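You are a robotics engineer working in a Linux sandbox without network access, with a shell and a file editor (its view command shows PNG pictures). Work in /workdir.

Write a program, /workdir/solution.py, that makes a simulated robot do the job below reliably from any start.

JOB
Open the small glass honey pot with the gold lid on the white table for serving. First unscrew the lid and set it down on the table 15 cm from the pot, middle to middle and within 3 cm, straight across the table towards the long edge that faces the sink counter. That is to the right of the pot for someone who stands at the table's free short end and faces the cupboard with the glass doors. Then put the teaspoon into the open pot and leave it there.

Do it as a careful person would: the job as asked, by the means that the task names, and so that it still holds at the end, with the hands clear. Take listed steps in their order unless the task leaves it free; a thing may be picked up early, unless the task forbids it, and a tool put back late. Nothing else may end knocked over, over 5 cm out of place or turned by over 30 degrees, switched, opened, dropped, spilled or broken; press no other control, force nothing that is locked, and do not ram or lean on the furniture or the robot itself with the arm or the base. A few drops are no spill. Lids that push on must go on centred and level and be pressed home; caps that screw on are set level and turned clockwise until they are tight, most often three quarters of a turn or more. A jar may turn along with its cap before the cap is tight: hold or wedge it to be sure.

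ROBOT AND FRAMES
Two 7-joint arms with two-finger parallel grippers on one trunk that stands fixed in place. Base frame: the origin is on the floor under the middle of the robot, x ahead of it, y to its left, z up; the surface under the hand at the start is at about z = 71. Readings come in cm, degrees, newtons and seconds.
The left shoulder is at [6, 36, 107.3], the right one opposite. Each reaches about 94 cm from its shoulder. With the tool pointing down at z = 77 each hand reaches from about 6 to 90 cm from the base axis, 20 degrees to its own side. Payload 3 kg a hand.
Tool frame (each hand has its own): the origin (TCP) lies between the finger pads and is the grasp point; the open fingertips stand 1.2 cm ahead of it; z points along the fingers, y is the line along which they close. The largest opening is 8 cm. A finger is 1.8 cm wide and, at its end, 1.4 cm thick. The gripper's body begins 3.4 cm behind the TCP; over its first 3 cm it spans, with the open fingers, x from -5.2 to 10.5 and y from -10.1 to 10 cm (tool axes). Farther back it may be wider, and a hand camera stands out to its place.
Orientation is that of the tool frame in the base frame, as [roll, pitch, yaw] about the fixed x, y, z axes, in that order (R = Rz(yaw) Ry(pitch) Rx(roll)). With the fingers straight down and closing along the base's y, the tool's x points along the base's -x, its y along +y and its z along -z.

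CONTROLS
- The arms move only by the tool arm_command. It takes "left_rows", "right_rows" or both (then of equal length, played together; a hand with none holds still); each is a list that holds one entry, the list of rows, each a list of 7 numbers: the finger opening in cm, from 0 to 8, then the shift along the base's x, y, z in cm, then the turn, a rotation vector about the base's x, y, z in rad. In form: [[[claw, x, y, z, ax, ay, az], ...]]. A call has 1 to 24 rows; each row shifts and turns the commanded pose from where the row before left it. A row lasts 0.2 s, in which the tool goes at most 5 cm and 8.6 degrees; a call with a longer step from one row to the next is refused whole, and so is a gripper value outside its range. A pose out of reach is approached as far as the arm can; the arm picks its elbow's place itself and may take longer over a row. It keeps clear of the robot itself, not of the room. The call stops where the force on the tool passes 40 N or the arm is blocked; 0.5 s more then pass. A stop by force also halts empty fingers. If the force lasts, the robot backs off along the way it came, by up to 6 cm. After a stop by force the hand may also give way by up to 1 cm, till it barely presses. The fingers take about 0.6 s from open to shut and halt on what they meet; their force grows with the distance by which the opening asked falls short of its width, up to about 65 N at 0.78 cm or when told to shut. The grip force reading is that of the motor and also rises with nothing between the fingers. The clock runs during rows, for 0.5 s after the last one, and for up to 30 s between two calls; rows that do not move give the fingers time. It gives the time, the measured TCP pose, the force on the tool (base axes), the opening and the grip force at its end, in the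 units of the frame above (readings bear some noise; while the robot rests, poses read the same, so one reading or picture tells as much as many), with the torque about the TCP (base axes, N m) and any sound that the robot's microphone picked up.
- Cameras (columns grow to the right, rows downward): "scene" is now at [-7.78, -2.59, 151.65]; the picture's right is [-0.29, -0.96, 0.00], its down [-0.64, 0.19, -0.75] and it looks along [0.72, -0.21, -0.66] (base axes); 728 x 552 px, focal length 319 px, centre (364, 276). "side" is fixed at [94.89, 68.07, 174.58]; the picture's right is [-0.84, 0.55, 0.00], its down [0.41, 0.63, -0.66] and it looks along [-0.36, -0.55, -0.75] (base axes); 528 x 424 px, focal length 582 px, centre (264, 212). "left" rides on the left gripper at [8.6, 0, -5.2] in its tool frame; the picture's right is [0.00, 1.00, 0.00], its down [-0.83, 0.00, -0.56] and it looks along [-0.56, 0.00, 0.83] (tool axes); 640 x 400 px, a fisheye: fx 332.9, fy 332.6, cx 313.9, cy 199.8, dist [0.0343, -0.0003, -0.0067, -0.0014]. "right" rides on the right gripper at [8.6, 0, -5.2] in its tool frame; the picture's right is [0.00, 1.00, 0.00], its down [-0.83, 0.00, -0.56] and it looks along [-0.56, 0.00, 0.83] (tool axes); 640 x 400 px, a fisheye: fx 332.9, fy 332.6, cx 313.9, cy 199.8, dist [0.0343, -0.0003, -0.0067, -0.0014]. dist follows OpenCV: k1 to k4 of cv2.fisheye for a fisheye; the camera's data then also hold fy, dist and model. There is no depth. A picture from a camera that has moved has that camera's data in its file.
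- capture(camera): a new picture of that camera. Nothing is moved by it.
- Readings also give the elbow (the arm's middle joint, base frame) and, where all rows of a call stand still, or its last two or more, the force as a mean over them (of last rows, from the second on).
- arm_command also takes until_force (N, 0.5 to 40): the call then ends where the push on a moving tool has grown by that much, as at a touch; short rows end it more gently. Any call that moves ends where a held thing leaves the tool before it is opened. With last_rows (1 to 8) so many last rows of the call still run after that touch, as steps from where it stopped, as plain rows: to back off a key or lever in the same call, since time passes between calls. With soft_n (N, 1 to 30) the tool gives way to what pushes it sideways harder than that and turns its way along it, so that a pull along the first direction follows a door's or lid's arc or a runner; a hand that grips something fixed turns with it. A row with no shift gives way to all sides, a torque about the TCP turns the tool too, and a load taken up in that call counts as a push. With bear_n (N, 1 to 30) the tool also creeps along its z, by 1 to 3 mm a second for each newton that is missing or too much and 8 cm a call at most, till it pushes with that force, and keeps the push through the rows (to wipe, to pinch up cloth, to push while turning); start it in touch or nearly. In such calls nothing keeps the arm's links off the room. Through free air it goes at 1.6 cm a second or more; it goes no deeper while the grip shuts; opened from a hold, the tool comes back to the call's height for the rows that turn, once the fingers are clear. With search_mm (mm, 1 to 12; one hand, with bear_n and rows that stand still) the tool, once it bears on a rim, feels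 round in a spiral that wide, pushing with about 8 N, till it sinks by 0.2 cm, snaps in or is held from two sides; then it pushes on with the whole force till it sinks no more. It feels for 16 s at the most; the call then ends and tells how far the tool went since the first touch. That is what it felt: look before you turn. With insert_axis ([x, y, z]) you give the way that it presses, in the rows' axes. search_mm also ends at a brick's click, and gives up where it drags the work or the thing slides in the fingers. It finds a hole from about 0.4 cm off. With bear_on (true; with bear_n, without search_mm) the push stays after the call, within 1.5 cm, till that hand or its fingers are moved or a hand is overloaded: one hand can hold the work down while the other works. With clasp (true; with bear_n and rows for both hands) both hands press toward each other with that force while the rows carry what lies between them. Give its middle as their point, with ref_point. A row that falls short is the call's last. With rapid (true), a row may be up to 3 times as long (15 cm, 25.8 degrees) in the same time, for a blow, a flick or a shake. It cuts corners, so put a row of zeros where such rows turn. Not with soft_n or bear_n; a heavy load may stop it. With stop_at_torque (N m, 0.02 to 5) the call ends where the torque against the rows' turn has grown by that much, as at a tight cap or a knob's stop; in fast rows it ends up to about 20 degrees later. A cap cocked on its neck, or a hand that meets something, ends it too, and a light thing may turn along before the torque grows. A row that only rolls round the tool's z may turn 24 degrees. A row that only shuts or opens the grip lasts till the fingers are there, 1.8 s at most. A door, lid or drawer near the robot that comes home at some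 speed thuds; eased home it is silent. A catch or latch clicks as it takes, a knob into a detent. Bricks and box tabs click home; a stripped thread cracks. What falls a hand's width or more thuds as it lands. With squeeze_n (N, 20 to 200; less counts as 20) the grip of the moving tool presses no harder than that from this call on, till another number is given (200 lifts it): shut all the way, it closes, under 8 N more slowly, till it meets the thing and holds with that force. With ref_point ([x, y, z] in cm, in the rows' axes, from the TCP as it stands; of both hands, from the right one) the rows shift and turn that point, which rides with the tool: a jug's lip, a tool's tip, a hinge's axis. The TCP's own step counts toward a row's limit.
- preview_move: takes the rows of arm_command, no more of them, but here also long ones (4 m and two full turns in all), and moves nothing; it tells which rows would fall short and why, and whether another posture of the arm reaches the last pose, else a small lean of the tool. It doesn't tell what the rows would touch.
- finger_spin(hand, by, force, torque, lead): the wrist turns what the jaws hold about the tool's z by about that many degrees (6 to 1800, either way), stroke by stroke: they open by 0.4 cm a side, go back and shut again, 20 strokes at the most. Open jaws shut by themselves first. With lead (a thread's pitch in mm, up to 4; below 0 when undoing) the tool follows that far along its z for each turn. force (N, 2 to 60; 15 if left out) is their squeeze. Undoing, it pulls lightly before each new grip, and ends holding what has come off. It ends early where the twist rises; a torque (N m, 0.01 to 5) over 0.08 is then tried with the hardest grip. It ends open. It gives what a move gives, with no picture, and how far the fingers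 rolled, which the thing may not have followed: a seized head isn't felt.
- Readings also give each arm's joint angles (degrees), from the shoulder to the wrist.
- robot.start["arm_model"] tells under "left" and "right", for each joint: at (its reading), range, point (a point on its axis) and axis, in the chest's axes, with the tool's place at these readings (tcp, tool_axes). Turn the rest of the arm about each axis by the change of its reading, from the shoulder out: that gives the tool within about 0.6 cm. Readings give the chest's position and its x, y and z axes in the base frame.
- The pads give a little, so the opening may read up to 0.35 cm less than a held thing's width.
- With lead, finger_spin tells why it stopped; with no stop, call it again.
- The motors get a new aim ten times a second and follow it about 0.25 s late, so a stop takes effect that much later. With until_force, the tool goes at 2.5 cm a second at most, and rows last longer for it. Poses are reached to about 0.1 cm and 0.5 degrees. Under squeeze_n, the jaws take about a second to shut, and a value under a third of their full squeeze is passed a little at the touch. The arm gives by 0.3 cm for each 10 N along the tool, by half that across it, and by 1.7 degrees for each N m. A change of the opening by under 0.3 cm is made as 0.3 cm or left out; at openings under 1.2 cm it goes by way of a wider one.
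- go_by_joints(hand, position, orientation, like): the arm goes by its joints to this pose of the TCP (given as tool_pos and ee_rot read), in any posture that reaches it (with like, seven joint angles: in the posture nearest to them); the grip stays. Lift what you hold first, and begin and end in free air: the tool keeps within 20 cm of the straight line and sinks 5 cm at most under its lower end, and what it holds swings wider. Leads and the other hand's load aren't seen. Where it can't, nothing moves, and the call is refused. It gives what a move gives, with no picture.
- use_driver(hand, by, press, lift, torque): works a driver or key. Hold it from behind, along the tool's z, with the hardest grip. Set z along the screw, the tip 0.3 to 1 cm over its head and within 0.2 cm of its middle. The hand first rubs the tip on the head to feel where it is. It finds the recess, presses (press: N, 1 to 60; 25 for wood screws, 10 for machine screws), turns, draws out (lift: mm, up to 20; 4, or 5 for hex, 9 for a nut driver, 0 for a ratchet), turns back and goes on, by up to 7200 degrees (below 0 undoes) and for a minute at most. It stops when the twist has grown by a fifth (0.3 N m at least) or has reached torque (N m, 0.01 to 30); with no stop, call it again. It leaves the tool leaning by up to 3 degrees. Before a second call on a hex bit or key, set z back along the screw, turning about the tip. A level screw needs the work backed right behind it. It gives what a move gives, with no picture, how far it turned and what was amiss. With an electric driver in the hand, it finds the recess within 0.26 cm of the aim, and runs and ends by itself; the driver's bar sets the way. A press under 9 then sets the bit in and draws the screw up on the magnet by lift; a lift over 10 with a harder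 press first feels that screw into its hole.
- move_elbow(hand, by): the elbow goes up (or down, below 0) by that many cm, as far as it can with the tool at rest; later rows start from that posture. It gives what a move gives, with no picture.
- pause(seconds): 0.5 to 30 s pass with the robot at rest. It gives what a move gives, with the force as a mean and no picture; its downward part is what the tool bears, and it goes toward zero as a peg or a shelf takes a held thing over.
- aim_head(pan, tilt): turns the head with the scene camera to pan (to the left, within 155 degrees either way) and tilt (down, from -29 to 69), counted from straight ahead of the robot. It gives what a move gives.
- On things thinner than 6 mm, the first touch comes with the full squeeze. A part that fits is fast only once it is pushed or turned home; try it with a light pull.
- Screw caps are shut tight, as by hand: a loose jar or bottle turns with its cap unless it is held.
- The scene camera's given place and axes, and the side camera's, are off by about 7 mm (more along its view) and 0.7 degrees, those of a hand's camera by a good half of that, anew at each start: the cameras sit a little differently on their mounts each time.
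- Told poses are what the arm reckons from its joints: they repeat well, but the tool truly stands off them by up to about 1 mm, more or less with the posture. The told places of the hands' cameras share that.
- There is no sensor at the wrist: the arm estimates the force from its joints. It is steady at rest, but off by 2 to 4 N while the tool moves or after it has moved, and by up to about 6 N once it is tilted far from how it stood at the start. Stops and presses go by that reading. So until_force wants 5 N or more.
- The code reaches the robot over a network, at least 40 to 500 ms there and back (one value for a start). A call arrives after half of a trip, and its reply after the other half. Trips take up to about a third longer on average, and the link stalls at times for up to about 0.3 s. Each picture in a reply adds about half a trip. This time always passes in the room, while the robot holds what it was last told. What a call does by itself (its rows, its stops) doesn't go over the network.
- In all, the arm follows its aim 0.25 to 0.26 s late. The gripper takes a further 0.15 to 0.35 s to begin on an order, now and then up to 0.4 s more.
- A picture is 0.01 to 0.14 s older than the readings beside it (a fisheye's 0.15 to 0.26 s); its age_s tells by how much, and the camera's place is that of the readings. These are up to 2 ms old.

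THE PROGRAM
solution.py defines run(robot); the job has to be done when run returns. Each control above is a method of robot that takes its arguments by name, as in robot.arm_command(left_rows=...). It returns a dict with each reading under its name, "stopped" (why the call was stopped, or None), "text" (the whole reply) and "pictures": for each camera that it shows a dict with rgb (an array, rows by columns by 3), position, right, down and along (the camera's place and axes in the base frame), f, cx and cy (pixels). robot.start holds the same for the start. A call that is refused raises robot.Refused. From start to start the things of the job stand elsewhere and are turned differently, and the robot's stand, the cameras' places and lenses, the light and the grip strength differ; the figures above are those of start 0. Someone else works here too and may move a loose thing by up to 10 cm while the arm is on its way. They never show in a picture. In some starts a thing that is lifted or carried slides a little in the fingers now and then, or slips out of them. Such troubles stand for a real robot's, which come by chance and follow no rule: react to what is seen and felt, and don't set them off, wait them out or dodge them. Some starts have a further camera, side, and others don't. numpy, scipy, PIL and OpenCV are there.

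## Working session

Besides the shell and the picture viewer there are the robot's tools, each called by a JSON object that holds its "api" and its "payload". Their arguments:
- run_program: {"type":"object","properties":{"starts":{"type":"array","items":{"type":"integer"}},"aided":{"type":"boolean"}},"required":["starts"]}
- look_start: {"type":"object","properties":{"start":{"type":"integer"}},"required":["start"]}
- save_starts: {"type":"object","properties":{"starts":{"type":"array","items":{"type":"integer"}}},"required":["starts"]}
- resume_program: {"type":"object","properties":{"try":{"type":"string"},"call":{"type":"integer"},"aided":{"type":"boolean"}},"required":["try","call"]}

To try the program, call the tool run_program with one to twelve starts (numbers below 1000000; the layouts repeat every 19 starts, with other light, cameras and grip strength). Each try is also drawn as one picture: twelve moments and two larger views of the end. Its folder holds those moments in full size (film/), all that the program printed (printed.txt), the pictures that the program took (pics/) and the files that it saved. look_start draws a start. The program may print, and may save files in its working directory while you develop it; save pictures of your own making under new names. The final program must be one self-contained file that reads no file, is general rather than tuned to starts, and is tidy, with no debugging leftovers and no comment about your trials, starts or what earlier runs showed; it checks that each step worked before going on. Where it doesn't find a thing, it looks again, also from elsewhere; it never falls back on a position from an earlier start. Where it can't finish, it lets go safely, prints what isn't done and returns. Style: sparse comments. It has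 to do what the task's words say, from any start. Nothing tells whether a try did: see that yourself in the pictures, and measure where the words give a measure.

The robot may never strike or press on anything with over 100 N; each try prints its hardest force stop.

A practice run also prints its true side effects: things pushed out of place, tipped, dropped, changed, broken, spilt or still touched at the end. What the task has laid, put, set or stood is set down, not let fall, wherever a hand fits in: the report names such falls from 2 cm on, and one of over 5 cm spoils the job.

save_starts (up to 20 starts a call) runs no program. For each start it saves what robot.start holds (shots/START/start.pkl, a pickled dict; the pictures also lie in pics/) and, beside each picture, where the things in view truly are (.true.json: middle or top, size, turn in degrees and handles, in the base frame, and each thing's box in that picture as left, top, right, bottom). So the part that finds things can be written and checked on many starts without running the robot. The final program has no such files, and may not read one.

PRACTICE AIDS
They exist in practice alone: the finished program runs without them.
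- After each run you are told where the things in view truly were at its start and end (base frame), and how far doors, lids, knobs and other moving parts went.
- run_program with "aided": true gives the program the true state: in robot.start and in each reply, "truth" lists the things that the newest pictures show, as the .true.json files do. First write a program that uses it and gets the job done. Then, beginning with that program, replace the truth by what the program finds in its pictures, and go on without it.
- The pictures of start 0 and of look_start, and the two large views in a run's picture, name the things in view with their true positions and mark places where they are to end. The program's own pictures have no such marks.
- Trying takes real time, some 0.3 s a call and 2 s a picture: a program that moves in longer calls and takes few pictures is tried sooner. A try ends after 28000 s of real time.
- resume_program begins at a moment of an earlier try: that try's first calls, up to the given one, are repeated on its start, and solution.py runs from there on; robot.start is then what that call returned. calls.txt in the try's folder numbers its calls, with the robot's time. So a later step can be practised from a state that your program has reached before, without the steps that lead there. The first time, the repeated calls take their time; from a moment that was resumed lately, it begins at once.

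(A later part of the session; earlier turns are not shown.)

```bash
cd /workdir/runs/012_start0; ls; f=$(find . -name log.txt); cut -c1-230 $f
```

```text
calls.txt
data.pkl
film
film.png
log.txt
pics
printed.txt
solution.py
    1 1s go_by left n [ 47.99  16.89 112.04 179.93  -5.9 ] w 8.0 F [ 1.   0.2 -0.7] q [  2. -22.  21. 134.   6.  61.  20.]
    2 4s go_by right n [ 47.94 -17.   111.95 180.21  -5.8 ] w 8.0 F [ 1.3 -0.1 -0.6] q [  2. -22.  21. 134.   6.  61.  19.]
    3 5s aim_h None
    4 5s captu left
    5 5s captu right
    6 5s captu scene
lid_in (0.1s) -> (array([60.1 ,  7.96, 80.22]), array([  60.2,    8.1,   80.2, -135. ,    0. ]))
spoons_in (3.4s) -> [(0.48, array([77.42,  3.03, 84.  ])), (0.34, array([ 97.38,  20.17, -68.  ])), (0.33, array([  77.57,    2.17, -108.  ]))]
    7 13s go_by right n [ 39.92 -44.03 105.98 180.1    0.  ] w 8.0 F [ 1.6  1.  -0.5] q [ -6. -36.  -6. 154.  -4.  61. -10.]
    8 16s go_by left n [ 73.87   4.38 101.07 239.83  15.6 ] w 8.0 F [ 0.7 -0.3  1.1] q [18. 43.  6. 64. 12. 76. 78.]
begin (0.0s) -> left cost 1.1 24 [[78.4, 4.7, 90.7, 240.0, 15.5]]
    10 18s arm_c left n3 [ 78.4    4.73  90.6  240.17  15.6 ] w 8.0 F [ 0.7 -0.5  0.5] q [18. 62.  5. 45. 11. 76. 77.]
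    11 18s captu left
spoons_in (0.6s) -> [(0.59, array([77.49,  2.75, 84.  ])), (0.3, array([ 56.75,  14.98, -36.  ])), (0.3, array([ 89.19, -19.84, 124.  ]))]
spoon_near (0.1s) -> ((array([77.59,  2.75, 83.  ]), np.float64(0.7312076462394538)), array([77.6,  2.8, 71.7, 83. ,  0. ]))
spoon_near (0.1s) -> ((array([ 56.65,  14.98, -35.  ]), np.float64(0.37432736011789597)), array([77.6,  2.8, 71.7, 83. ,  0. ]))
spoon_near (0.1s) -> ((array([ 89.39, -19.94, 123.  ]), np.float64(0.3438269345548557)), array([77.6,  2.8, 71.7, 83. ,  0. ]))
spoon_near (0.1s) -> ((array([ 76.6,   2.1, -97. ]), np.float64(0.33092908036400354)), array([77.6,  2.8, 71.7, 83. ,  0. ]))
    12 21s arm_c left n2 [ 78.34   4.71  92.57 240.17  15.6 ] w 8.0 F [ 0.6 -1.8 -1.1] q [18. 61.  5. 44. 11. 78. 78.]
    13 23s arm_c left n4 [ 73.92   4.41 101.1  240.15  15.4 ] w 8.0 F [-0.6 -0.9 -1.5] q [18. 43.  5. 64. 12. 75. 79.]
    14 26s go_by left n [ 62.     7.94 101.03 179.98  15.5 ] w 8.0 F [ 0.7  1.5 -0.8] q [22. 25.  4. 91.  5. 78. 23.]
begin (0.0s) -> left cost 0.6 18 [[62.0, 8.0, 96.7, 180.0, 15.5]]
    16 27s arm_c left n2 [ 62.02   8.    96.64 180.12  15.5 ] w 8.0 F [0.4 1.7 2.6] q [22. 28.  3. 93.  5. 73. 23.]
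    17 27s captu left
lid_in (0.0s) -> (array([60.15,  8.03, 80.22]), array([  60.2,    8.1,   80.2, -135. ,    0. ]))
opening (0.5s) -> [0.4, 0.7, 1.2]
    18 30s arm_c left n2 [ 62.03   7.97  98.67 180.12  15.4 ] w 8.0 F [-0.1  0.1 -1. ] q [22. 26.  4. 92.  5. 76. 24.]
    19 31s arm_c left n2 [ 61.97   8.06 100.94 180.15  15.5 ] w 8.0 F [ 0.8  0.3 -1.4] q [22. 25.  4. 91.  5. 78. 23.]
    20 34s go_by left n [ 63.21  19.62 100.97 254.99  85.8 ] w 8.0 F [ 2.4 -2.  -1.2] q [ -8.  32.   4. 103.  72. 100.  43.]
begin (0.0s) -> left cost 0.4 1 [[63.3, 19.6, 89.0, -105.0, 86.0], [62.5, 16.7, 76.5, -105.0, 86.0], [60.2, 8.3, 76.5, -105.0, 86.0], [60.2, 8.3, 76.5, -105.0, 86.0]]
    22 36s arm_c left n5 [  63.38   19.6    89.07 -105.19   86.01] w 8.0 F [ 1.1 -0.4 -1.3] q [-6. 46.  2. 98. 70. 97. 35.]
    23 36s captu left
lid_in (0.0s) -> (array([60.3 ,  7.88, 80.22]), array([  60.2,    8.1,   80.2, -135. ,    0. ]))
    24 39s arm_c left n6 [  62.57   16.61   76.55 -104.8    86.5 ] w 8.0 F [ 1.  -1.9 -0.1] q [-5. 62.  4. 89. 71. 92. 29.]
    25 39s captu left
lid_in (0.0s) -> (array([60.25,  7.82, 80.22]), array([  60.2,    8.1,   80.2, -135. ,    0. ]))
    26 41s arm_c left n2 [  61.89   13.77   76.44 -104.79   85.9 ] w 8.0 F [ 3.9  1.1 -0.4] q [-2. 61.  4. 91. 73. 90. 28.]
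    27 41s captu left
lid_in (0.0s) -> (array([60.27,  7.89, 80.22]), array([  60.2,    8.1,   80.2, -135. ,    0. ]))
    28 45s arm_c left n4 [  60.26    8.14   76.5  -105.01   85.91] w 8.0 F [ 3.9  0.4 -1.9] q [ 1. 60.  8. 94. 76. 85. 27.]
    29 46s arm_c left n1 [  60.24    8.16   76.51 -105.11   86.01] w 6.93 F [ 3.7 -0.2 -1.8] q [ 1. 60.  8. 94. 76. 85. 27.]
    30 50s go_by right n [ 60.2    7.94 101.03 240.   -25.  ] w 8.0 F [ 0.7 -0.6 -0.9] q [ 59.  22. -22. 108.  32.  32. -44.]
begin (0.0s) -> right cost 0.4 13 [[60.2, 7.9, 88.0, -120.1, -25.0], [60.2, 7.9, 81.0, -120.1, -25.0], [60.2, 7.9, 81.0, -60.1, -25.0], [60.2, 7.9, 85.0, -60.1, -25.0], [49.7, -2.7, 84.0, -60.1, -25.0], [49.7, -2.7, 72.4, -60.1, -
    32 52s arm_c right n1 [  60.18    7.86  101.01 -119.96  -25.1 ] w 7.6 F [ 0.9  0.2 -0.8] q [ 59.  22. -22. 108.  32.  32. -44.]
    33 54s arm_c right n5 [  60.17    7.85   87.94 -120.06  -25.1 ] w 7.6 F [ 1.1 -0.4 -0.8] q [ 53.  34. -13. 108.  46.  20. -57.]
    34 54s captu right
lid_in (0.0s) -> (array([60.2 ,  7.79, 80.22]), array([  60.2,    8. ,   80.3, -135. ,    0. ]))
    35 55s arm_c right n2 [  60.17    7.87   82.98 -120.48  -24.7 ] w 7.6 F [ 0.1  0.  -0.8] q [ 50.  40.  -9. 106.  49.  16. -60.]
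    36 57s arm_c right n3 [  60.16    7.83   80.96 -120.    -25.2 ] w 7.6 F [ 3.3  1.8 -0.9] q [ 48.  42.  -6. 104.  51.  14. -64.]
    37 59s arm_c right n1 [  60.18    7.84   80.9  -120.    -25.1 ] w 5.83 F [ 2.8  0.6 -0.2] q [ 48.  42.  -6. 104.  51.  14. -64.]
    38 62s arm_c right n12 [ 60.21   7.8   80.98 -59.98 -24.9 ] w 5.83 F [ 4.6  0.  -1. ] q [  32.   46.    3.   91.   33.   46. -109.]
    39 64s arm_c right n3 [ 60.24   7.75  81.21 -60.04 -24.8 ] w 5.83 F [  6.3   0.  -10.6] q [  32.   46.    3.   91.   32.   46. -109.]
PRINT stroke 0 pull 15.1
    40 65s arm_c right n2 [ 60.22   7.8   80.95 -59.98 -24.9 ] w 5.83 F [ 4.3 -0.4 -4.3] q [  32.   46.    3.   91.   33.   46. -109.]
    41 68s arm_c right n1 [ 60.26   7.84  80.94 -60.04 -25.  ] w 7.63 F [ 0.8 -1.1 -0.6] q [  32.   46.    3.   91.   33.   46. -109.]
    42 70s arm_c right n8 [  60.12    7.75   81.18 -120.27  -24.9 ] w 7.63 F [ 0.7 -1.2 -2.4] q [ 47.  42.  -6. 105.  49.  15. -62.]
    43 72s arm_c right n1 [  60.1     7.77   81.18 -120.22  -24.9 ] w 5.78 F [ 0.9 -0.7 -2. ] q [ 47.  42.  -6. 105.  49.  15. -62.]
    44 76s arm_c right n13 [ 60.31   7.77  81.25 -60.1  -24.8 ] w 5.78 F [ 2.7 -1.2  2.7] q [  32.   46.    3.   91.   32.   46. -109.]
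    45 78s arm_c right n3 [ 60.25   7.74  81.32 -59.86 -24.7 ] w 5.78 F [ 4.7  0.2 -5.7] q [  32.   46.    4.   91.   32.   46. -109.]
PRINT stroke 1 pull 9.7
    46 79s arm_c right n2 [ 60.31   7.78  81.24 -59.86 -24.8 ] w 5.78 F [ 4.  -2.9  2.1] q [  32.   46.    4.   91.   32.   46. -109.]
    47 81s arm_c right n1 [ 60.31   7.78  81.24 -59.86 -24.9 ] w 7.58 F [ 0.3  0.7 -1.5] q [  32.   46.    4.   91.   32.   46. -109.]
    48 84s arm_c right n8 [  60.07    7.85   80.8  -120.44  -25.5 ] w 7.58 F [ 1.8  0.3 -0.3] q [ 46.  42.  -5. 105.  50.  13. -63.]
    49 86s arm_c right n1 [  60.09    7.85   80.8  -120.39  -25.5 ] w 5.78 F [ 4.4 -0.5 -1.3] q [ 46.  42.  -5. 105.  50.  13. -63.]
    50 89s arm_c right n13 [ 60.25   7.83  80.88 -59.94 -24.9 ] w 5.78 F [ 3.8  0.5 -2.5] q [  31.   46.    4.   91.   31.   46. -109.]
    51 90s arm_c right n3 [ 60.21   7.76  81.15 -60.04 -24.6 ] w 5.78 F [  7.6  -2.  -11. ] q [  31.   46.    4.   91.   31.   46. -108.]
PRINT stroke 2 pull 15.0
    52 92s arm_c right n2 [ 60.25   7.81  80.92 -59.94 -24.8 ] w 5.78 F [ 5.4 -1.1 -3.8] q [  31.   46.    4.   91.   31.   46. -109.]
    53 94s arm_c right n1 [ 60.26   7.81  80.89 -59.84 -25.  ] w 7.58 F [-0.1  0.  -0.2] q [  31.   46.    4.   91.   31.   46. -109.]
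    54 97s arm_c right n8 [  60.08    7.85   81.15 -120.53  -24.9 ] w 7.58 F [ 1.9 -1.1 -0.5] q [ 45.  42.  -4. 105.  46.  14. -60.]
    55 99s arm_c right n1 [  60.15    7.86   81.15 -120.47  -24.8 ] w 5.83 F [ 1.3 -0.4 -0.9] q [ 46.  42.  -6. 105.  48.  14. -61.]
    56 102s arm_c right n13 [ 60.25   7.88  81.24 -59.82 -24.7 ] w 5.83 F [ 4.7  0.1 -0.6] q [  31.   46.    4.   91.   31.   46. -108.]
    57 104s arm_c right n3 [ 60.16   7.77  81.41 -59.92 -24.5 ] w 5.83 F [ 7.8  0.2 -9.8] q [  31.   46.    4.   91.   30.   46. -108.]
PRINT stroke 3 pull 12.2
    58 105s arm_c right n2 [ 60.19   7.84  81.26 -59.92 -24.7 ] w 5.83 F [ 4.4 -0.4 -1.2] q [  31.   46.    4.   91.   30.   46. -108.]
    59 107s arm_c right n1 [ 60.2    7.84  81.25 -59.77 -24.8 ] w 7.63 F [-0.7  0.8  0.4] q [  31.   46.    4.   91.   31.   46. -108.]
    60 110s arm_c right n8 [  60.11    7.91   81.1  -120.38  -25.  ] w 7.63 F [ 1.4 -0.6 -0.9] q [ 45.  42.  -4. 105.  46.  13. -60.]
    61 112s arm_c right n1 [  60.15    7.88   81.1  -120.38  -25.  ] w 5.78 F [1.7 0.  1.3] q [ 45.  42.  -4. 105.  46.  13. -60.]
    62 115s arm_c right n13 [ 60.2    7.87  81.12 -59.87 -24.9 ] w 5.78 F [4.4 0.9 2.4] q [  30.   46.    6.   91.   30.   45. -108.]
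    63 117s arm_c right n3 [ 60.11   7.85  81.49 -59.88 -24.9 ] w 5.78 F [ 3.4  0.3 -1.8] q [  30.   45.    6.   92.   30.   45. -108.]
PRINT stroke 4 pull 4.3
    64 119s arm_c right n4 [ 60.19   7.84  83.31 -59.91 -25.2 ] w 5.78 F [ 0.1 -0.3 -2. ] q [  30.   44.    6.   92.   30.   47. -107.]
    65 120s arm_c right n1 [ 60.14   7.89  84.92 -60.53 -24.9 ] w 5.78 F [ 0.7  1.  -0.4] q [  30.   42.    5.   93.   29.   48. -106.]
    66 122s arm_c right n5 [ 49.61  -2.66  83.91 -60.13 -24.8 ] w 5.78 F [ 0.2 -0.1 -1.4] q [  26.   23.    8.  126.   38.   37. -119.]
    67 124s arm_c right n6 [ 49.74  -2.73  74.   -59.96 -25.3 ] w 5.78 F [-1.   0.2 -2. ] q [  24.   38.   10.  121.   45.   28. -129.]
    68 128s arm_c right n19 [ 49.78  -2.72  72.47 -59.91 -25.2 ] w 5.78 F [ 0.3 -0.7  0. ] q [  24.   40.   10.  120.   44.   27. -129.] STOP stopped in row 15 (right hand): the force on the tool changed by as much as was asked; t
    69 129s arm_c right n1 [ 49.77  -2.72  72.48 -59.91 -25.2 ] w 7.58 F [ 0.4 -0.6 -1. ] q [  24.   40.   10.  120.   44.   27. -129.]
    70 130s arm_c right n2 [ 49.75  -2.75  74.47 -59.92 -25.1 ] w 7.58 F [ 2.  -0.6 -1.3] q [  24.   37.   10.  121.   43.   28. -128.]
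    71 133s arm_c right n7 [ 49.77  -2.71 100.99 -60.14 -25.  ] w 7.58 F [ 0.9  0.6 -1.6] q [  23.    5.    8.  124.   30.   55. -107.]
    72 136s go_by right n [  40.    -44.03  106.   -179.9    -0.2 ] w 7.58 F [ 1.8  1.1 -1. ] q [ -6. -36.  -7. 154.  -4.  61. -10.]
    73 138s arm_c left n1 [  60.28    8.12   76.51 -105.11   85.91] w 8.0 F [ 3.3 -1.1 -0.4] q [ 1. 60.  8. 94. 76. 85. 27.]
    74 140s arm_c left n6 [  62.61   16.77   77.23 -105.11   85.9 ] w 8.0 F [ 1.8 -1.9 -2.4] q [-5. 61.  4. 90. 71. 92. 29.]
    75 142s arm_c left n6 [  62.59   16.81  100.9  -105.08   85.82] w 8.0 F [ 3.3 -2.2 -1.5] q [ -6.  31.   5. 105.  73.  97.  44.]
    76 145s go_by left n [  40.01   44.    106.   -179.9     0.1 ] w 8.0 F [ 1.3 -1.8 -1.1] q [ -6. -35.  -7. 154.  -4.  62.  -9.]
    77 148s go_by left n [ 58.61   4.45 101.   180.15  15.5 ] w 8.0 F [0.5 0.7 1.4] q [26. 22.  3. 95.  7. 76. 27.]
begin (0.0s) -> left cost 0.6 18 [[58.6, 4.4, 96.7, 180.0, 15.5]]
    79 151s arm_c left n2 [ 58.62   4.22  96.69 180.09  15.5 ] w 8.0 F [1.7 0.8 1.1] q [26. 25.  3. 97.  6. 72. 27.]
    80 151s captu left
lid_in (0.0s) -> (array([49.62, -2.6 , 71.68]), array([ 49.7,  -2.6,  71.7, 167. ,   0. ]))
pot_near (0.0s) -> ((array([60.3,  8. ]), 1.0), array([  60.3,    8. ,   75.8, -134. ,    0. ]))
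spoon_in_pot (0.0s) -> (0.0, array([77.6,  2.8, 71.7, 83. ,  0. ]))
    81 153s arm_c left n2 [ 58.73   4.25  98.75 179.55  15.5 ] w 8.0 F [1.  0.7 0.3] q [26. 24.  3. 96.  6. 74. 26.]
    82 154s arm_c left n2 [ 58.51   4.28 100.93 180.43  15.6 ] w 8.0 F [ 0.8 -0.2  0.9] q [26. 22.  3. 95.  7. 76. 27.]
    83 158s go_by left n [ 73.98   1.1  100.98  59.9   15.3 ] w 8.0 F [-1.9 -0.5 -1.1] q [ 33.  46.  -4.  60. -13.  75. -86.]
begin (0.0s) -> left cost 1.2 6 [[76.6, 1.1, 90.7, 60.0, 15.5]]
    85 160s arm_c left n3 [76.67  1.1  90.73 60.03 15.7 ] w 8.0 F [-0.9 -0.7 -0.3] q [ 32.  58.  -4.  54. -13.  69. -86.]
    86 160s captu left
spoons_in (0.4s) -> [(0.51, array([77.66,  3.43, 84.  ])), (0.27, array([ 55.04,  -1.98, -24.  ])), (0.27, array([55.9 , 12.52, -4.  ]))]
spoon_near (0.1s) -> ((array([77.66,  3.23, 82.  ]), np.float64(0.6801964331950234)), array([77.6,  2.8, 71.7, 83. ,  0. ]))
spoon_near (0.1s) -> ((array([ 55.04,  -1.98, -25.  ]), np.float64(0.27018629764841534)), array([77.6,  2.8, 71.7, 83. ,  0. ]))
spoon_near (0.1s) -> ((array([55.7 , 12.32,  2.  ]), np.float64(0.3609064010907826)), array([77.6,  2.8, 71.7, 83. ,  0. ]))
spoon_near (0.1s) -> ((array([ 80.52, -22.31,  70.  ]), np.float64(0.35115069704993057)), array([77.6,  2.8, 71.7, 83. ,  0. ]))
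    87 163s arm_c left n2 [76.68  1.09 92.75 60.   15.7 ] w 8.0 F [ 0.  -2.5 -1. ] q [ 32.  57.  -4.  53. -13.  71. -86.]
    88 165s arm_c left n4 [ 74.01   1.05 100.97  60.    15.7 ] w 8.0 F [-1.9 -0.6 -0.9] q [ 33.  46.  -3.  60. -14.  75. -86.]
    89 168s go_by left n [ 40.   44.  106.  180.1   0.1] w 8.0 F [ 0.9 -1.4  0.2] q [ -6. -35.  -7. 154.  -4.  62. -10.]
    90 172s go_by right n [ 74.04  -0.25 100.97  82.26  34.9 ] w 7.58 F [ 0.  -0.6  0.1] q [ 30.  36. -10.  83.  47.  52.  94.]
begin (0.0s) -> right cost 2.9 0 [[77.2, -0.3, 81.5, 82.0, 35.0], [77.2, -0.3, 72.5, 82.0, 35.0], [77.2, -0.3, 76.5, 82.0, 35.0], [74.5, -5.9, 91.0, 202.0, -10.0], [60.8, 7.6, 93.6, 322.0, -55.0], [60.8, 7.6, 82.0, 322.0, -55.0]]
    92 174s arm_c right n1 [ 74.04  -0.28 100.96  81.86  35.  ] w 2.6 F [0.3 0.3 0.4] q [ 31.  35. -10.  83.  47.  52.  94.]
    93 176s arm_c right n7 [77.15 -0.29 81.62 81.8  35.  ] w 2.6 F [ 1.3 -1.  -1.5] q [26. 58. -4. 71. 52. 43. 85.]
    94 176s captu right
spoon_near (0.1s) -> ((array([77.56,  3.03, 83.  ]), np.float64(0.6357843465472749)), array([77.6,  2.8, 71.7, 83. ,  0. ]))
    95 179s arm_c right n3 [77.11 -0.49 75.54 83.4  35.  ] w 2.6 F [ 0.9 -0.4 -0.8] q [24. 66. -3. 66. 53. 42. 82.]
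    96 179s captu right
spoon_near (0.1s) -> ((array([77.56,  3.03, 84.  ]), np.float64(0.6929174547548109)), array([77.6,  2.8, 71.7, 83. ,  0. ]))
    97 180s arm_c right n1 [77.24 -0.49 73.68 83.9  34.9 ] w 2.6 F [ 0.5 -0.1 -1.7] q [24. 69. -2. 63. 52. 42. 81.]
    98 184s arm_c right n15 [77.23 -0.53 72.46 83.9  34.9 ] w 2.6 F [ 1.6  0.2 -1.1] q [24. 71. -2. 61. 52. 42. 81.] STOP stopped in row 14 (right hand): the force on the tool changed by as much as was asked; the commanded pose no
    99 186s arm_c right n1 [77.24 -0.52 72.46 83.9  34.9 ] w 0.65 F [ 1.9  0.1 -1.7] q [24. 71. -2. 61. 52. 42. 81.]
    100 188s arm_c right n3 [77.14 -0.56 76.55 84.34 35.3 ] w 0.65 F [ 1.5  0.2 -0.9] q [24. 65. -2. 66. 52. 43. 81.]
    101 192s arm_c right n19 [ 74.46  -5.77  90.92 201.7  -10.2 ] w 0.65 F [ 0.7  0.4 -0.9] q [31. 41. -9. 86.  8. 43. -2.]
    102 197s arm_c right n19 [ 60.85   7.59  93.65 322.25 -54.9 ] w 0.65 F [ 1.8 -1.2 -1.2] q [   1.   60.   42.   66.   15.   84. -114.]
    103 197s captu right
spoon_held (0.0s) -> (array([-0.2,  0. ]), 1.0)
    104 199s arm_c right n1 [ 60.71   7.73  92.94 322.14 -54.9 ] w 0.65 F [-0.3  0.6 -0.7] q [   1.   61.   42.   66.   15.   83. -114.]
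    105 201s arm_c right n9 [ 60.77   7.64  88.4  321.87 -55.  ] w 0.65 F [-0.4 -0.2 -0.2] q [   2.   65.   41.   66.   14.   81. -116.]
    106 201s captu right
spoon_held (0.0s) -> (array([-0.25,  0.  ]), 1.0)
pot_near (0.0s) -> ((array([60.3,  8. ]), 1.0), array([  60.3,    8. ,   75.8, -134. ,    0. ]))
    107 203s arm_c right n1 [ 60.76   7.65  88.42 321.82 -55.3 ] w 0.65 F [ 1.1  0.1 -1.3] q [   2.   65.   41.   66.   14.   81. -116.]
    108 207s arm_c right n13 [ 60.8    7.6   82.17 321.89 -54.9 ] w 0.65 F [0.  0.3 0.4] q [   4.   71.   39.   63.   12.   79. -119.]
    109 208s arm_c right n1 [ 60.82   7.59  82.18 321.89 -54.9 ] w 2.05 F [0.  0.4 0.7] q [   4.   71.   39.   63.   12.   78. -119.]
    110 210s arm_c right n2 [ 62.08   6.59  83.35 321.86 -54.6 ] w 2.05 F [ 0.2  0.3 -1.6] q [   4.   71.   39.   60.   12.   82. -119.]
    111 212s arm_c right n5 [ 62.08   6.57 101.02 321.85 -55.  ] w 2.05 F [ 0.5 -0.6 -0.9] q [   0.   57.   44.   61.   16.   91. -110.]
    112 216s go_by right n [ 58.62   4.44 101.04 179.95  15.3 ] w 2.05 F [ 0.2  0.7 -1.3] q [32. 32.  4. 81.  7. 80. 34.]
begin (0.0s) -> right cost 0.6 18 [[58.6, 4.5, 96.7, 180.0, 15.5]]
    114 218s arm_c right n1 [ 58.61   4.45 101.01 180.05  15.4 ] w 8.0 F [ 0.2  1.  -1.4] q [32. 32.  4. 81.  7. 80. 34.]
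    115 220s arm_c right n2 [ 58.66   4.52  96.7  180.05  15.6 ] w 8.0 F [1.5 1.2 0.1] q [32. 34.  4. 83.  7. 76. 33.]
    116 220s captu right
lid_in (0.0s) -> (array([49.66, -2.57, 71.68]), array([ 49.7,  -2.6,  71.7, 167. ,   0. ]))
pot_near (0.0s) -> ((array([60.3,  8. ]), 1.0), array([  60.3,    8. ,   75.8, -134. ,    0. ]))
spoon_in_pot (0.0s) -> (1.0, array([ 59.1,   9. ,  78.2, -40. ,  78. ]))
    117 222s arm_c right n2 [ 58.67   4.47  98.69 180.08  15.5 ] w 8.0 F [ 0.5  0.8 -0.5] q [32. 33.  4. 82.  7. 78. 34.]
    118 223s arm_c right n2 [ 58.68   4.53 100.95 180.05  15.5 ] w 8.0 F [ 2.1  0.8 -1. ] q [32. 32.  5. 81.  7. 80. 34.]
    119 226s go_by right n [ 40.   -44.04 105.95 179.8   -0.  ] w 8.0 F [2.8 1.4 0.5] q [ -6. -36.  -7. 154.  -4.  62. -10.]
PRINT Done.
END {'honey jar': array([  60.3,    8. ,   75.8, -134. ,    0. ]), 'lid': array([ 49.7,  -2.6,  71.7, 167. ,   0. ]), 'teaspoon': array([ 59.1,   9. ,  78.2, -40. ,  78. ])}
```

View /workdir/runs/012_start0/film.png

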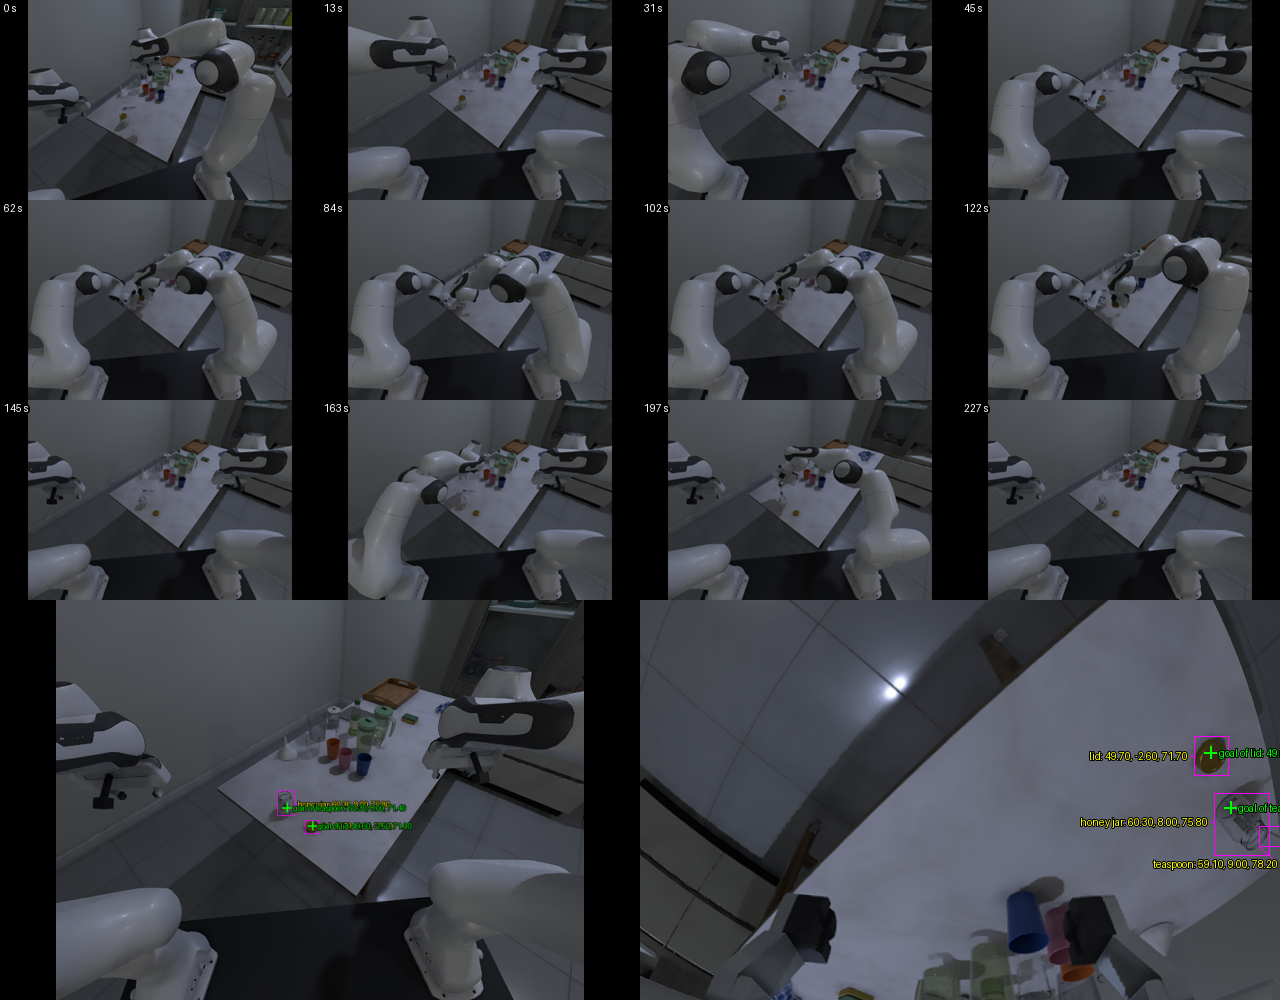

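{"api": "run_program", "payload": {"starts": [1,2,3,4,5,6,7,8,9], "aided": true}}

```text
start 1: the program ran to its end; ended at 225 s after 153 calls; force stops 0; side effects: none; picture: runs/013_start1/film.png
truly, at the start (base frame, cm): honey jar middle [69.0, 0.4, 75.8], turned -135.0 degrees; lid middle [69.0, 0.4, 80.2], turned -135.0 degrees; work table top [126.2, -46.3, 71.0], turned -135.0 degrees; teaspoon middle [83.4, 13.3, 71.7], turned 81.0 degrees; honey jar top [69.0, 0.4, 71.4], turned -135.0 degrees
truly, at the end (base frame, cm): honey jar middle [68.9, 0.5, 75.8], turned -135.0 degrees; lid middle [58.4, -10.7, 71.7], turned 104.0 degrees; work table top [126.2, -46.3, 71.0], turned -135.0 degrees; teaspoon middle [67.9, -0.6, 78.2], turned 49.0 degrees; honey jar top [68.9, 0.5, 71.4], turned -135.0 degrees
Done.

start 2: the program ran to its end; ended at 1180 s after 857 calls; force stops 0; side effects: honey jar tipped; honey jar/cap on the floor; honey jar was pushed out of place; honey jar/cap was dropped, not set down; honey jar was dropped, not set down; picture: runs/013_start2/film.png
truly, at the start (base frame, cm): honey jar middle [52.7, 4.0, 75.8], turned -135.0 degrees; lid middle [52.7, 4.0, 80.2], turned -135.0 degrees; work table top [119.2, -46.3, 71.0], turned -135.0 degrees; teaspoon middle [82.0, -3.7, 71.7], turned -124.0 degrees; plastic cup middle [80.6, -36.8, 76.0], turned -135.0 degrees; plastic cup middle [86.3, -28.3, 76.0], turned -95.0 degrees
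truly, at the end (base frame, cm): honey jar middle [71.7, -14.0, 74.4], turned -148.0 degrees; lid middle [71.2, -43.8, 0.7], turned -70.0 degrees; work table top [119.2, -46.3, 71.0], turned -135.0 degrees; teaspoon middle [70.2, -10.3, 72.1], turned -59.0 degrees; honey jar top [73.9, -17.8, 74.4], turned -148.0 degrees
Looking again: stopped in row 3 (right hand): the held thing left the tool; the commanded pose is now the measured one
Looking again: the lid is not where it was
Looking again: the lid is nowhere to be seen
Looking again: the lid is nowhere to be seen
Looking again: the lid is nowhere to be seen
Looking again: the lid is nowhere to be seen
Looking again: the lid is nowhere to be seen
Looking again: no safe way to get there
Looking again: no safe way to get there
Not done: putting the teaspoon into the pot

start 3: the program ran to its end; ended at 290 s after 167 calls; force stops 0; side effects: none; picture: runs/013_start3/film.png
truly, at the start (base frame, cm): honey jar middle [81.2, 11.8, 75.8], turned -135.0 degrees; lid middle [81.2, 11.8, 80.2], turned -135.0 degrees; work table top [122.7, -42.8, 71.0], turned -135.0 degrees; teaspoon middle [91.0, 26.8, 71.7], turned -47.0 degrees; honey jar top [81.2, 11.8, 71.4], turned -135.0 degrees
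truly, at the end (base frame, cm): honey jar middle [81.3, 11.7, 75.8], turned -135.0 degrees; lid middle [70.6, 0.9, 71.7], turned 165.0 degrees; teaspoon middle [82.3, 13.0, 78.3], turned -142.0 degrees; honey jar top [81.3, 11.7, 71.4], turned -135.0 degrees
Looking again: the teaspoon is not where it lay
Done.

start 4: the program ran to its end; ended at 236 s after 123 calls; force stops 1, the hardest at 40 N; side effects: none; picture: runs/013_start4/film.png
truly, at the start (base frame, cm): honey jar middle [70.6, -9.4, 75.8], turned -135.0 degrees; lid middle [70.6, -9.4, 80.2], turned -135.0 degrees; teaspoon middle [69.1, 10.1, 71.7], turned 106.0 degrees; honey jar top [70.6, -9.4, 71.4], turned -135.0 degrees
truly, at the end (base frame, cm): honey jar middle [70.6, -9.4, 75.8], turned -135.0 degrees; lid middle [59.8, -20.0, 71.7], turned 105.0 degrees; work table top [119.1, -46.3, 71.0], turned -135.0 degrees; teaspoon middle [69.8, -8.1, 78.2], turned -61.0 degrees; honey jar top [70.6, -9.4, 71.4], turned -135.0 degrees
Done.

start 5: the program ran to its end; ended at 199 s after 126 calls; force stops 0; side effects: none; picture: runs/013_start5/film.png
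truly, at the start (base frame, cm): honey jar middle [85.8, 0.1, 75.8], turned -135.0 degrees; lid middle [85.8, 0.1, 80.2], turned -135.0 degrees; work table top [119.2, -39.2, 71.0], turned -135.0 degrees; teaspoon middle [56.3, 9.2, 71.7], turned 48.0 degrees; honey jar top [85.8, 0.1, 71.4], turned -135.0 degrees
truly, at the end (base frame, cm): honey jar middle [85.9, 0.1, 75.8], turned -135.0 degrees; lid middle [75.3, -10.4, 71.7], turned 134.0 degrees; work table top [119.2, -39.2, 71.0], turned -135.0 degrees; teaspoon middle [86.6, -1.2, 78.2], turned 116.0 degrees; honey jar top [85.9, 0.1, 71.4], turned -135.0 degrees
Done.

start 6: the program ran to its end; ended at 250 s after 146 calls; force stops 0; side effects: none; picture: runs/013_start6/film.png
truly, at the start (base frame, cm): honey jar middle [73.7, 18.3, 75.8], turned -135.0 degrees; lid middle [73.7, 18.3, 80.2], turned -135.0 degrees; teaspoon middle [73.4, -5.1, 71.7], turned -26.0 degrees; honey jar top [73.7, 18.3, 71.4], turned -135.0 degrees
truly, at the end (base frame, cm): honey jar middle [73.7, 18.2, 75.8], turned -135.0 degrees; lid middle [63.2, 7.7, 71.7], turned 163.0 degrees; work table top [126.2, -39.2, 71.0], turned -135.0 degrees; teaspoon middle [73.8, 19.9, 78.3], turned -90.0 degrees; honey jar top [73.7, 18.2, 71.4], turned -135.0 degrees
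Done.

start 7: the program ran to its end; ended at 223 s after 146 calls; force stops 0; side effects: none; picture: runs/013_start7/film.png
truly, at the start (base frame, cm): honey jar middle [73.1, -15.7, 75.8], turned -135.0 degrees; lid middle [73.1, -15.7, 80.2], turned -135.0 degrees; work table top [119.2, -46.3, 71.0], turned -135.0 degrees; teaspoon middle [75.7, 9.6, 71.7], turned -128.0 degrees; honey jar top [73.1, -15.7, 71.4], turned -135.0 degrees
truly, at the end (base frame, cm): honey jar middle [73.2, -15.6, 75.8], turned -135.0 degrees; lid middle [62.4, -26.4, 71.7], turned 105.0 degrees; work table top [119.2, -46.3, 71.0], turned -135.0 degrees; teaspoon middle [74.4, -14.8, 78.2], turned -121.0 degrees; honey jar top [73.2, -15.6, 71.4], turned -135.0 degrees
Done.

start 8: the program ran to its end; ended at 206 s after 125 calls; force stops 0; side effects: none; picture: runs/013_start8/film.png
truly, at the start (base frame, cm): honey jar middle [78.7, -2.3, 75.8], turned -135.0 degrees; lid middle [78.7, -2.3, 80.2], turned -135.0 degrees; work table top [122.7, -42.8, 71.0], turned -135.0 degrees; teaspoon middle [79.0, 24.8, 71.7], turned -16.0 degrees; honey jar top [78.7, -2.3, 71.4], turned -135.0 degrees
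truly, at the end (base frame, cm): honey jar middle [78.8, -2.5, 75.8], turned -135.0 degrees; lid middle [68.0, -13.1, 71.7], turned 165.0 degrees; work table top [122.7, -42.8, 71.0], turned -135.0 degrees; teaspoon middle [79.3, -4.0, 78.2], turned 108.0 degrees; honey jar top [78.8, -2.5, 71.4], turned -135.0 degrees
Done.

start 9: the program ran to its end; ended at 817 s after 496 calls; force stops 0; side effects: teaspoon on the floor; honey jar broken; picture: runs/013_start9/film.png
truly, at the start (base frame, cm): honey jar middle [74.3, -11.8, 75.8], turned -135.0 degrees; lid middle [74.3, -11.8, 80.2], turned -135.0 degrees; work table top [122.7, -49.8, 71.0], turned -135.0 degrees; teaspoon middle [82.5, 11.4, 71.7], turned -28.0 degrees; honey jar top [74.3, -11.8, 71.4], turned -135.0 degrees
truly, at the end (base frame, cm): honey jar middle [-572.3, -1867.6, -5995.3], turned -24.0 degrees; lid middle [63.9, -22.5, 71.7], turned 165.0 degrees; work table top [122.7, -49.8, 71.0], turned -135.0 degrees; teaspoon middle [33.2, 58.9, 0.6], turned -71.0 degrees
Looking again: stopped in row 3 (left hand): the held thing left the tool; the commanded pose is now the measured one
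Looking again: the open pot is nowhere to be seen
Looking again: the open pot is nowhere to be seen
Looking again: the open pot is nowhere to be seen
Looking again: the open pot is nowhere to be seen
Looking again: the open pot is nowhere to be seen
Looking again: the open pot is nowhere to be seen
Looking again: the open pot is nowhere to be seen
Looking again: the open pot is nowhere to be seen
Looking again: the open pot is nowhere to be seen
Looking again: the open pot is nowhere to be seen
Looking again: the open pot is nowhere to be seen
Looking again: the open pot is nowhere to be seen
Looking again: the open pot is nowhere to be seen
Not done: putting the teaspoon into the pot
```

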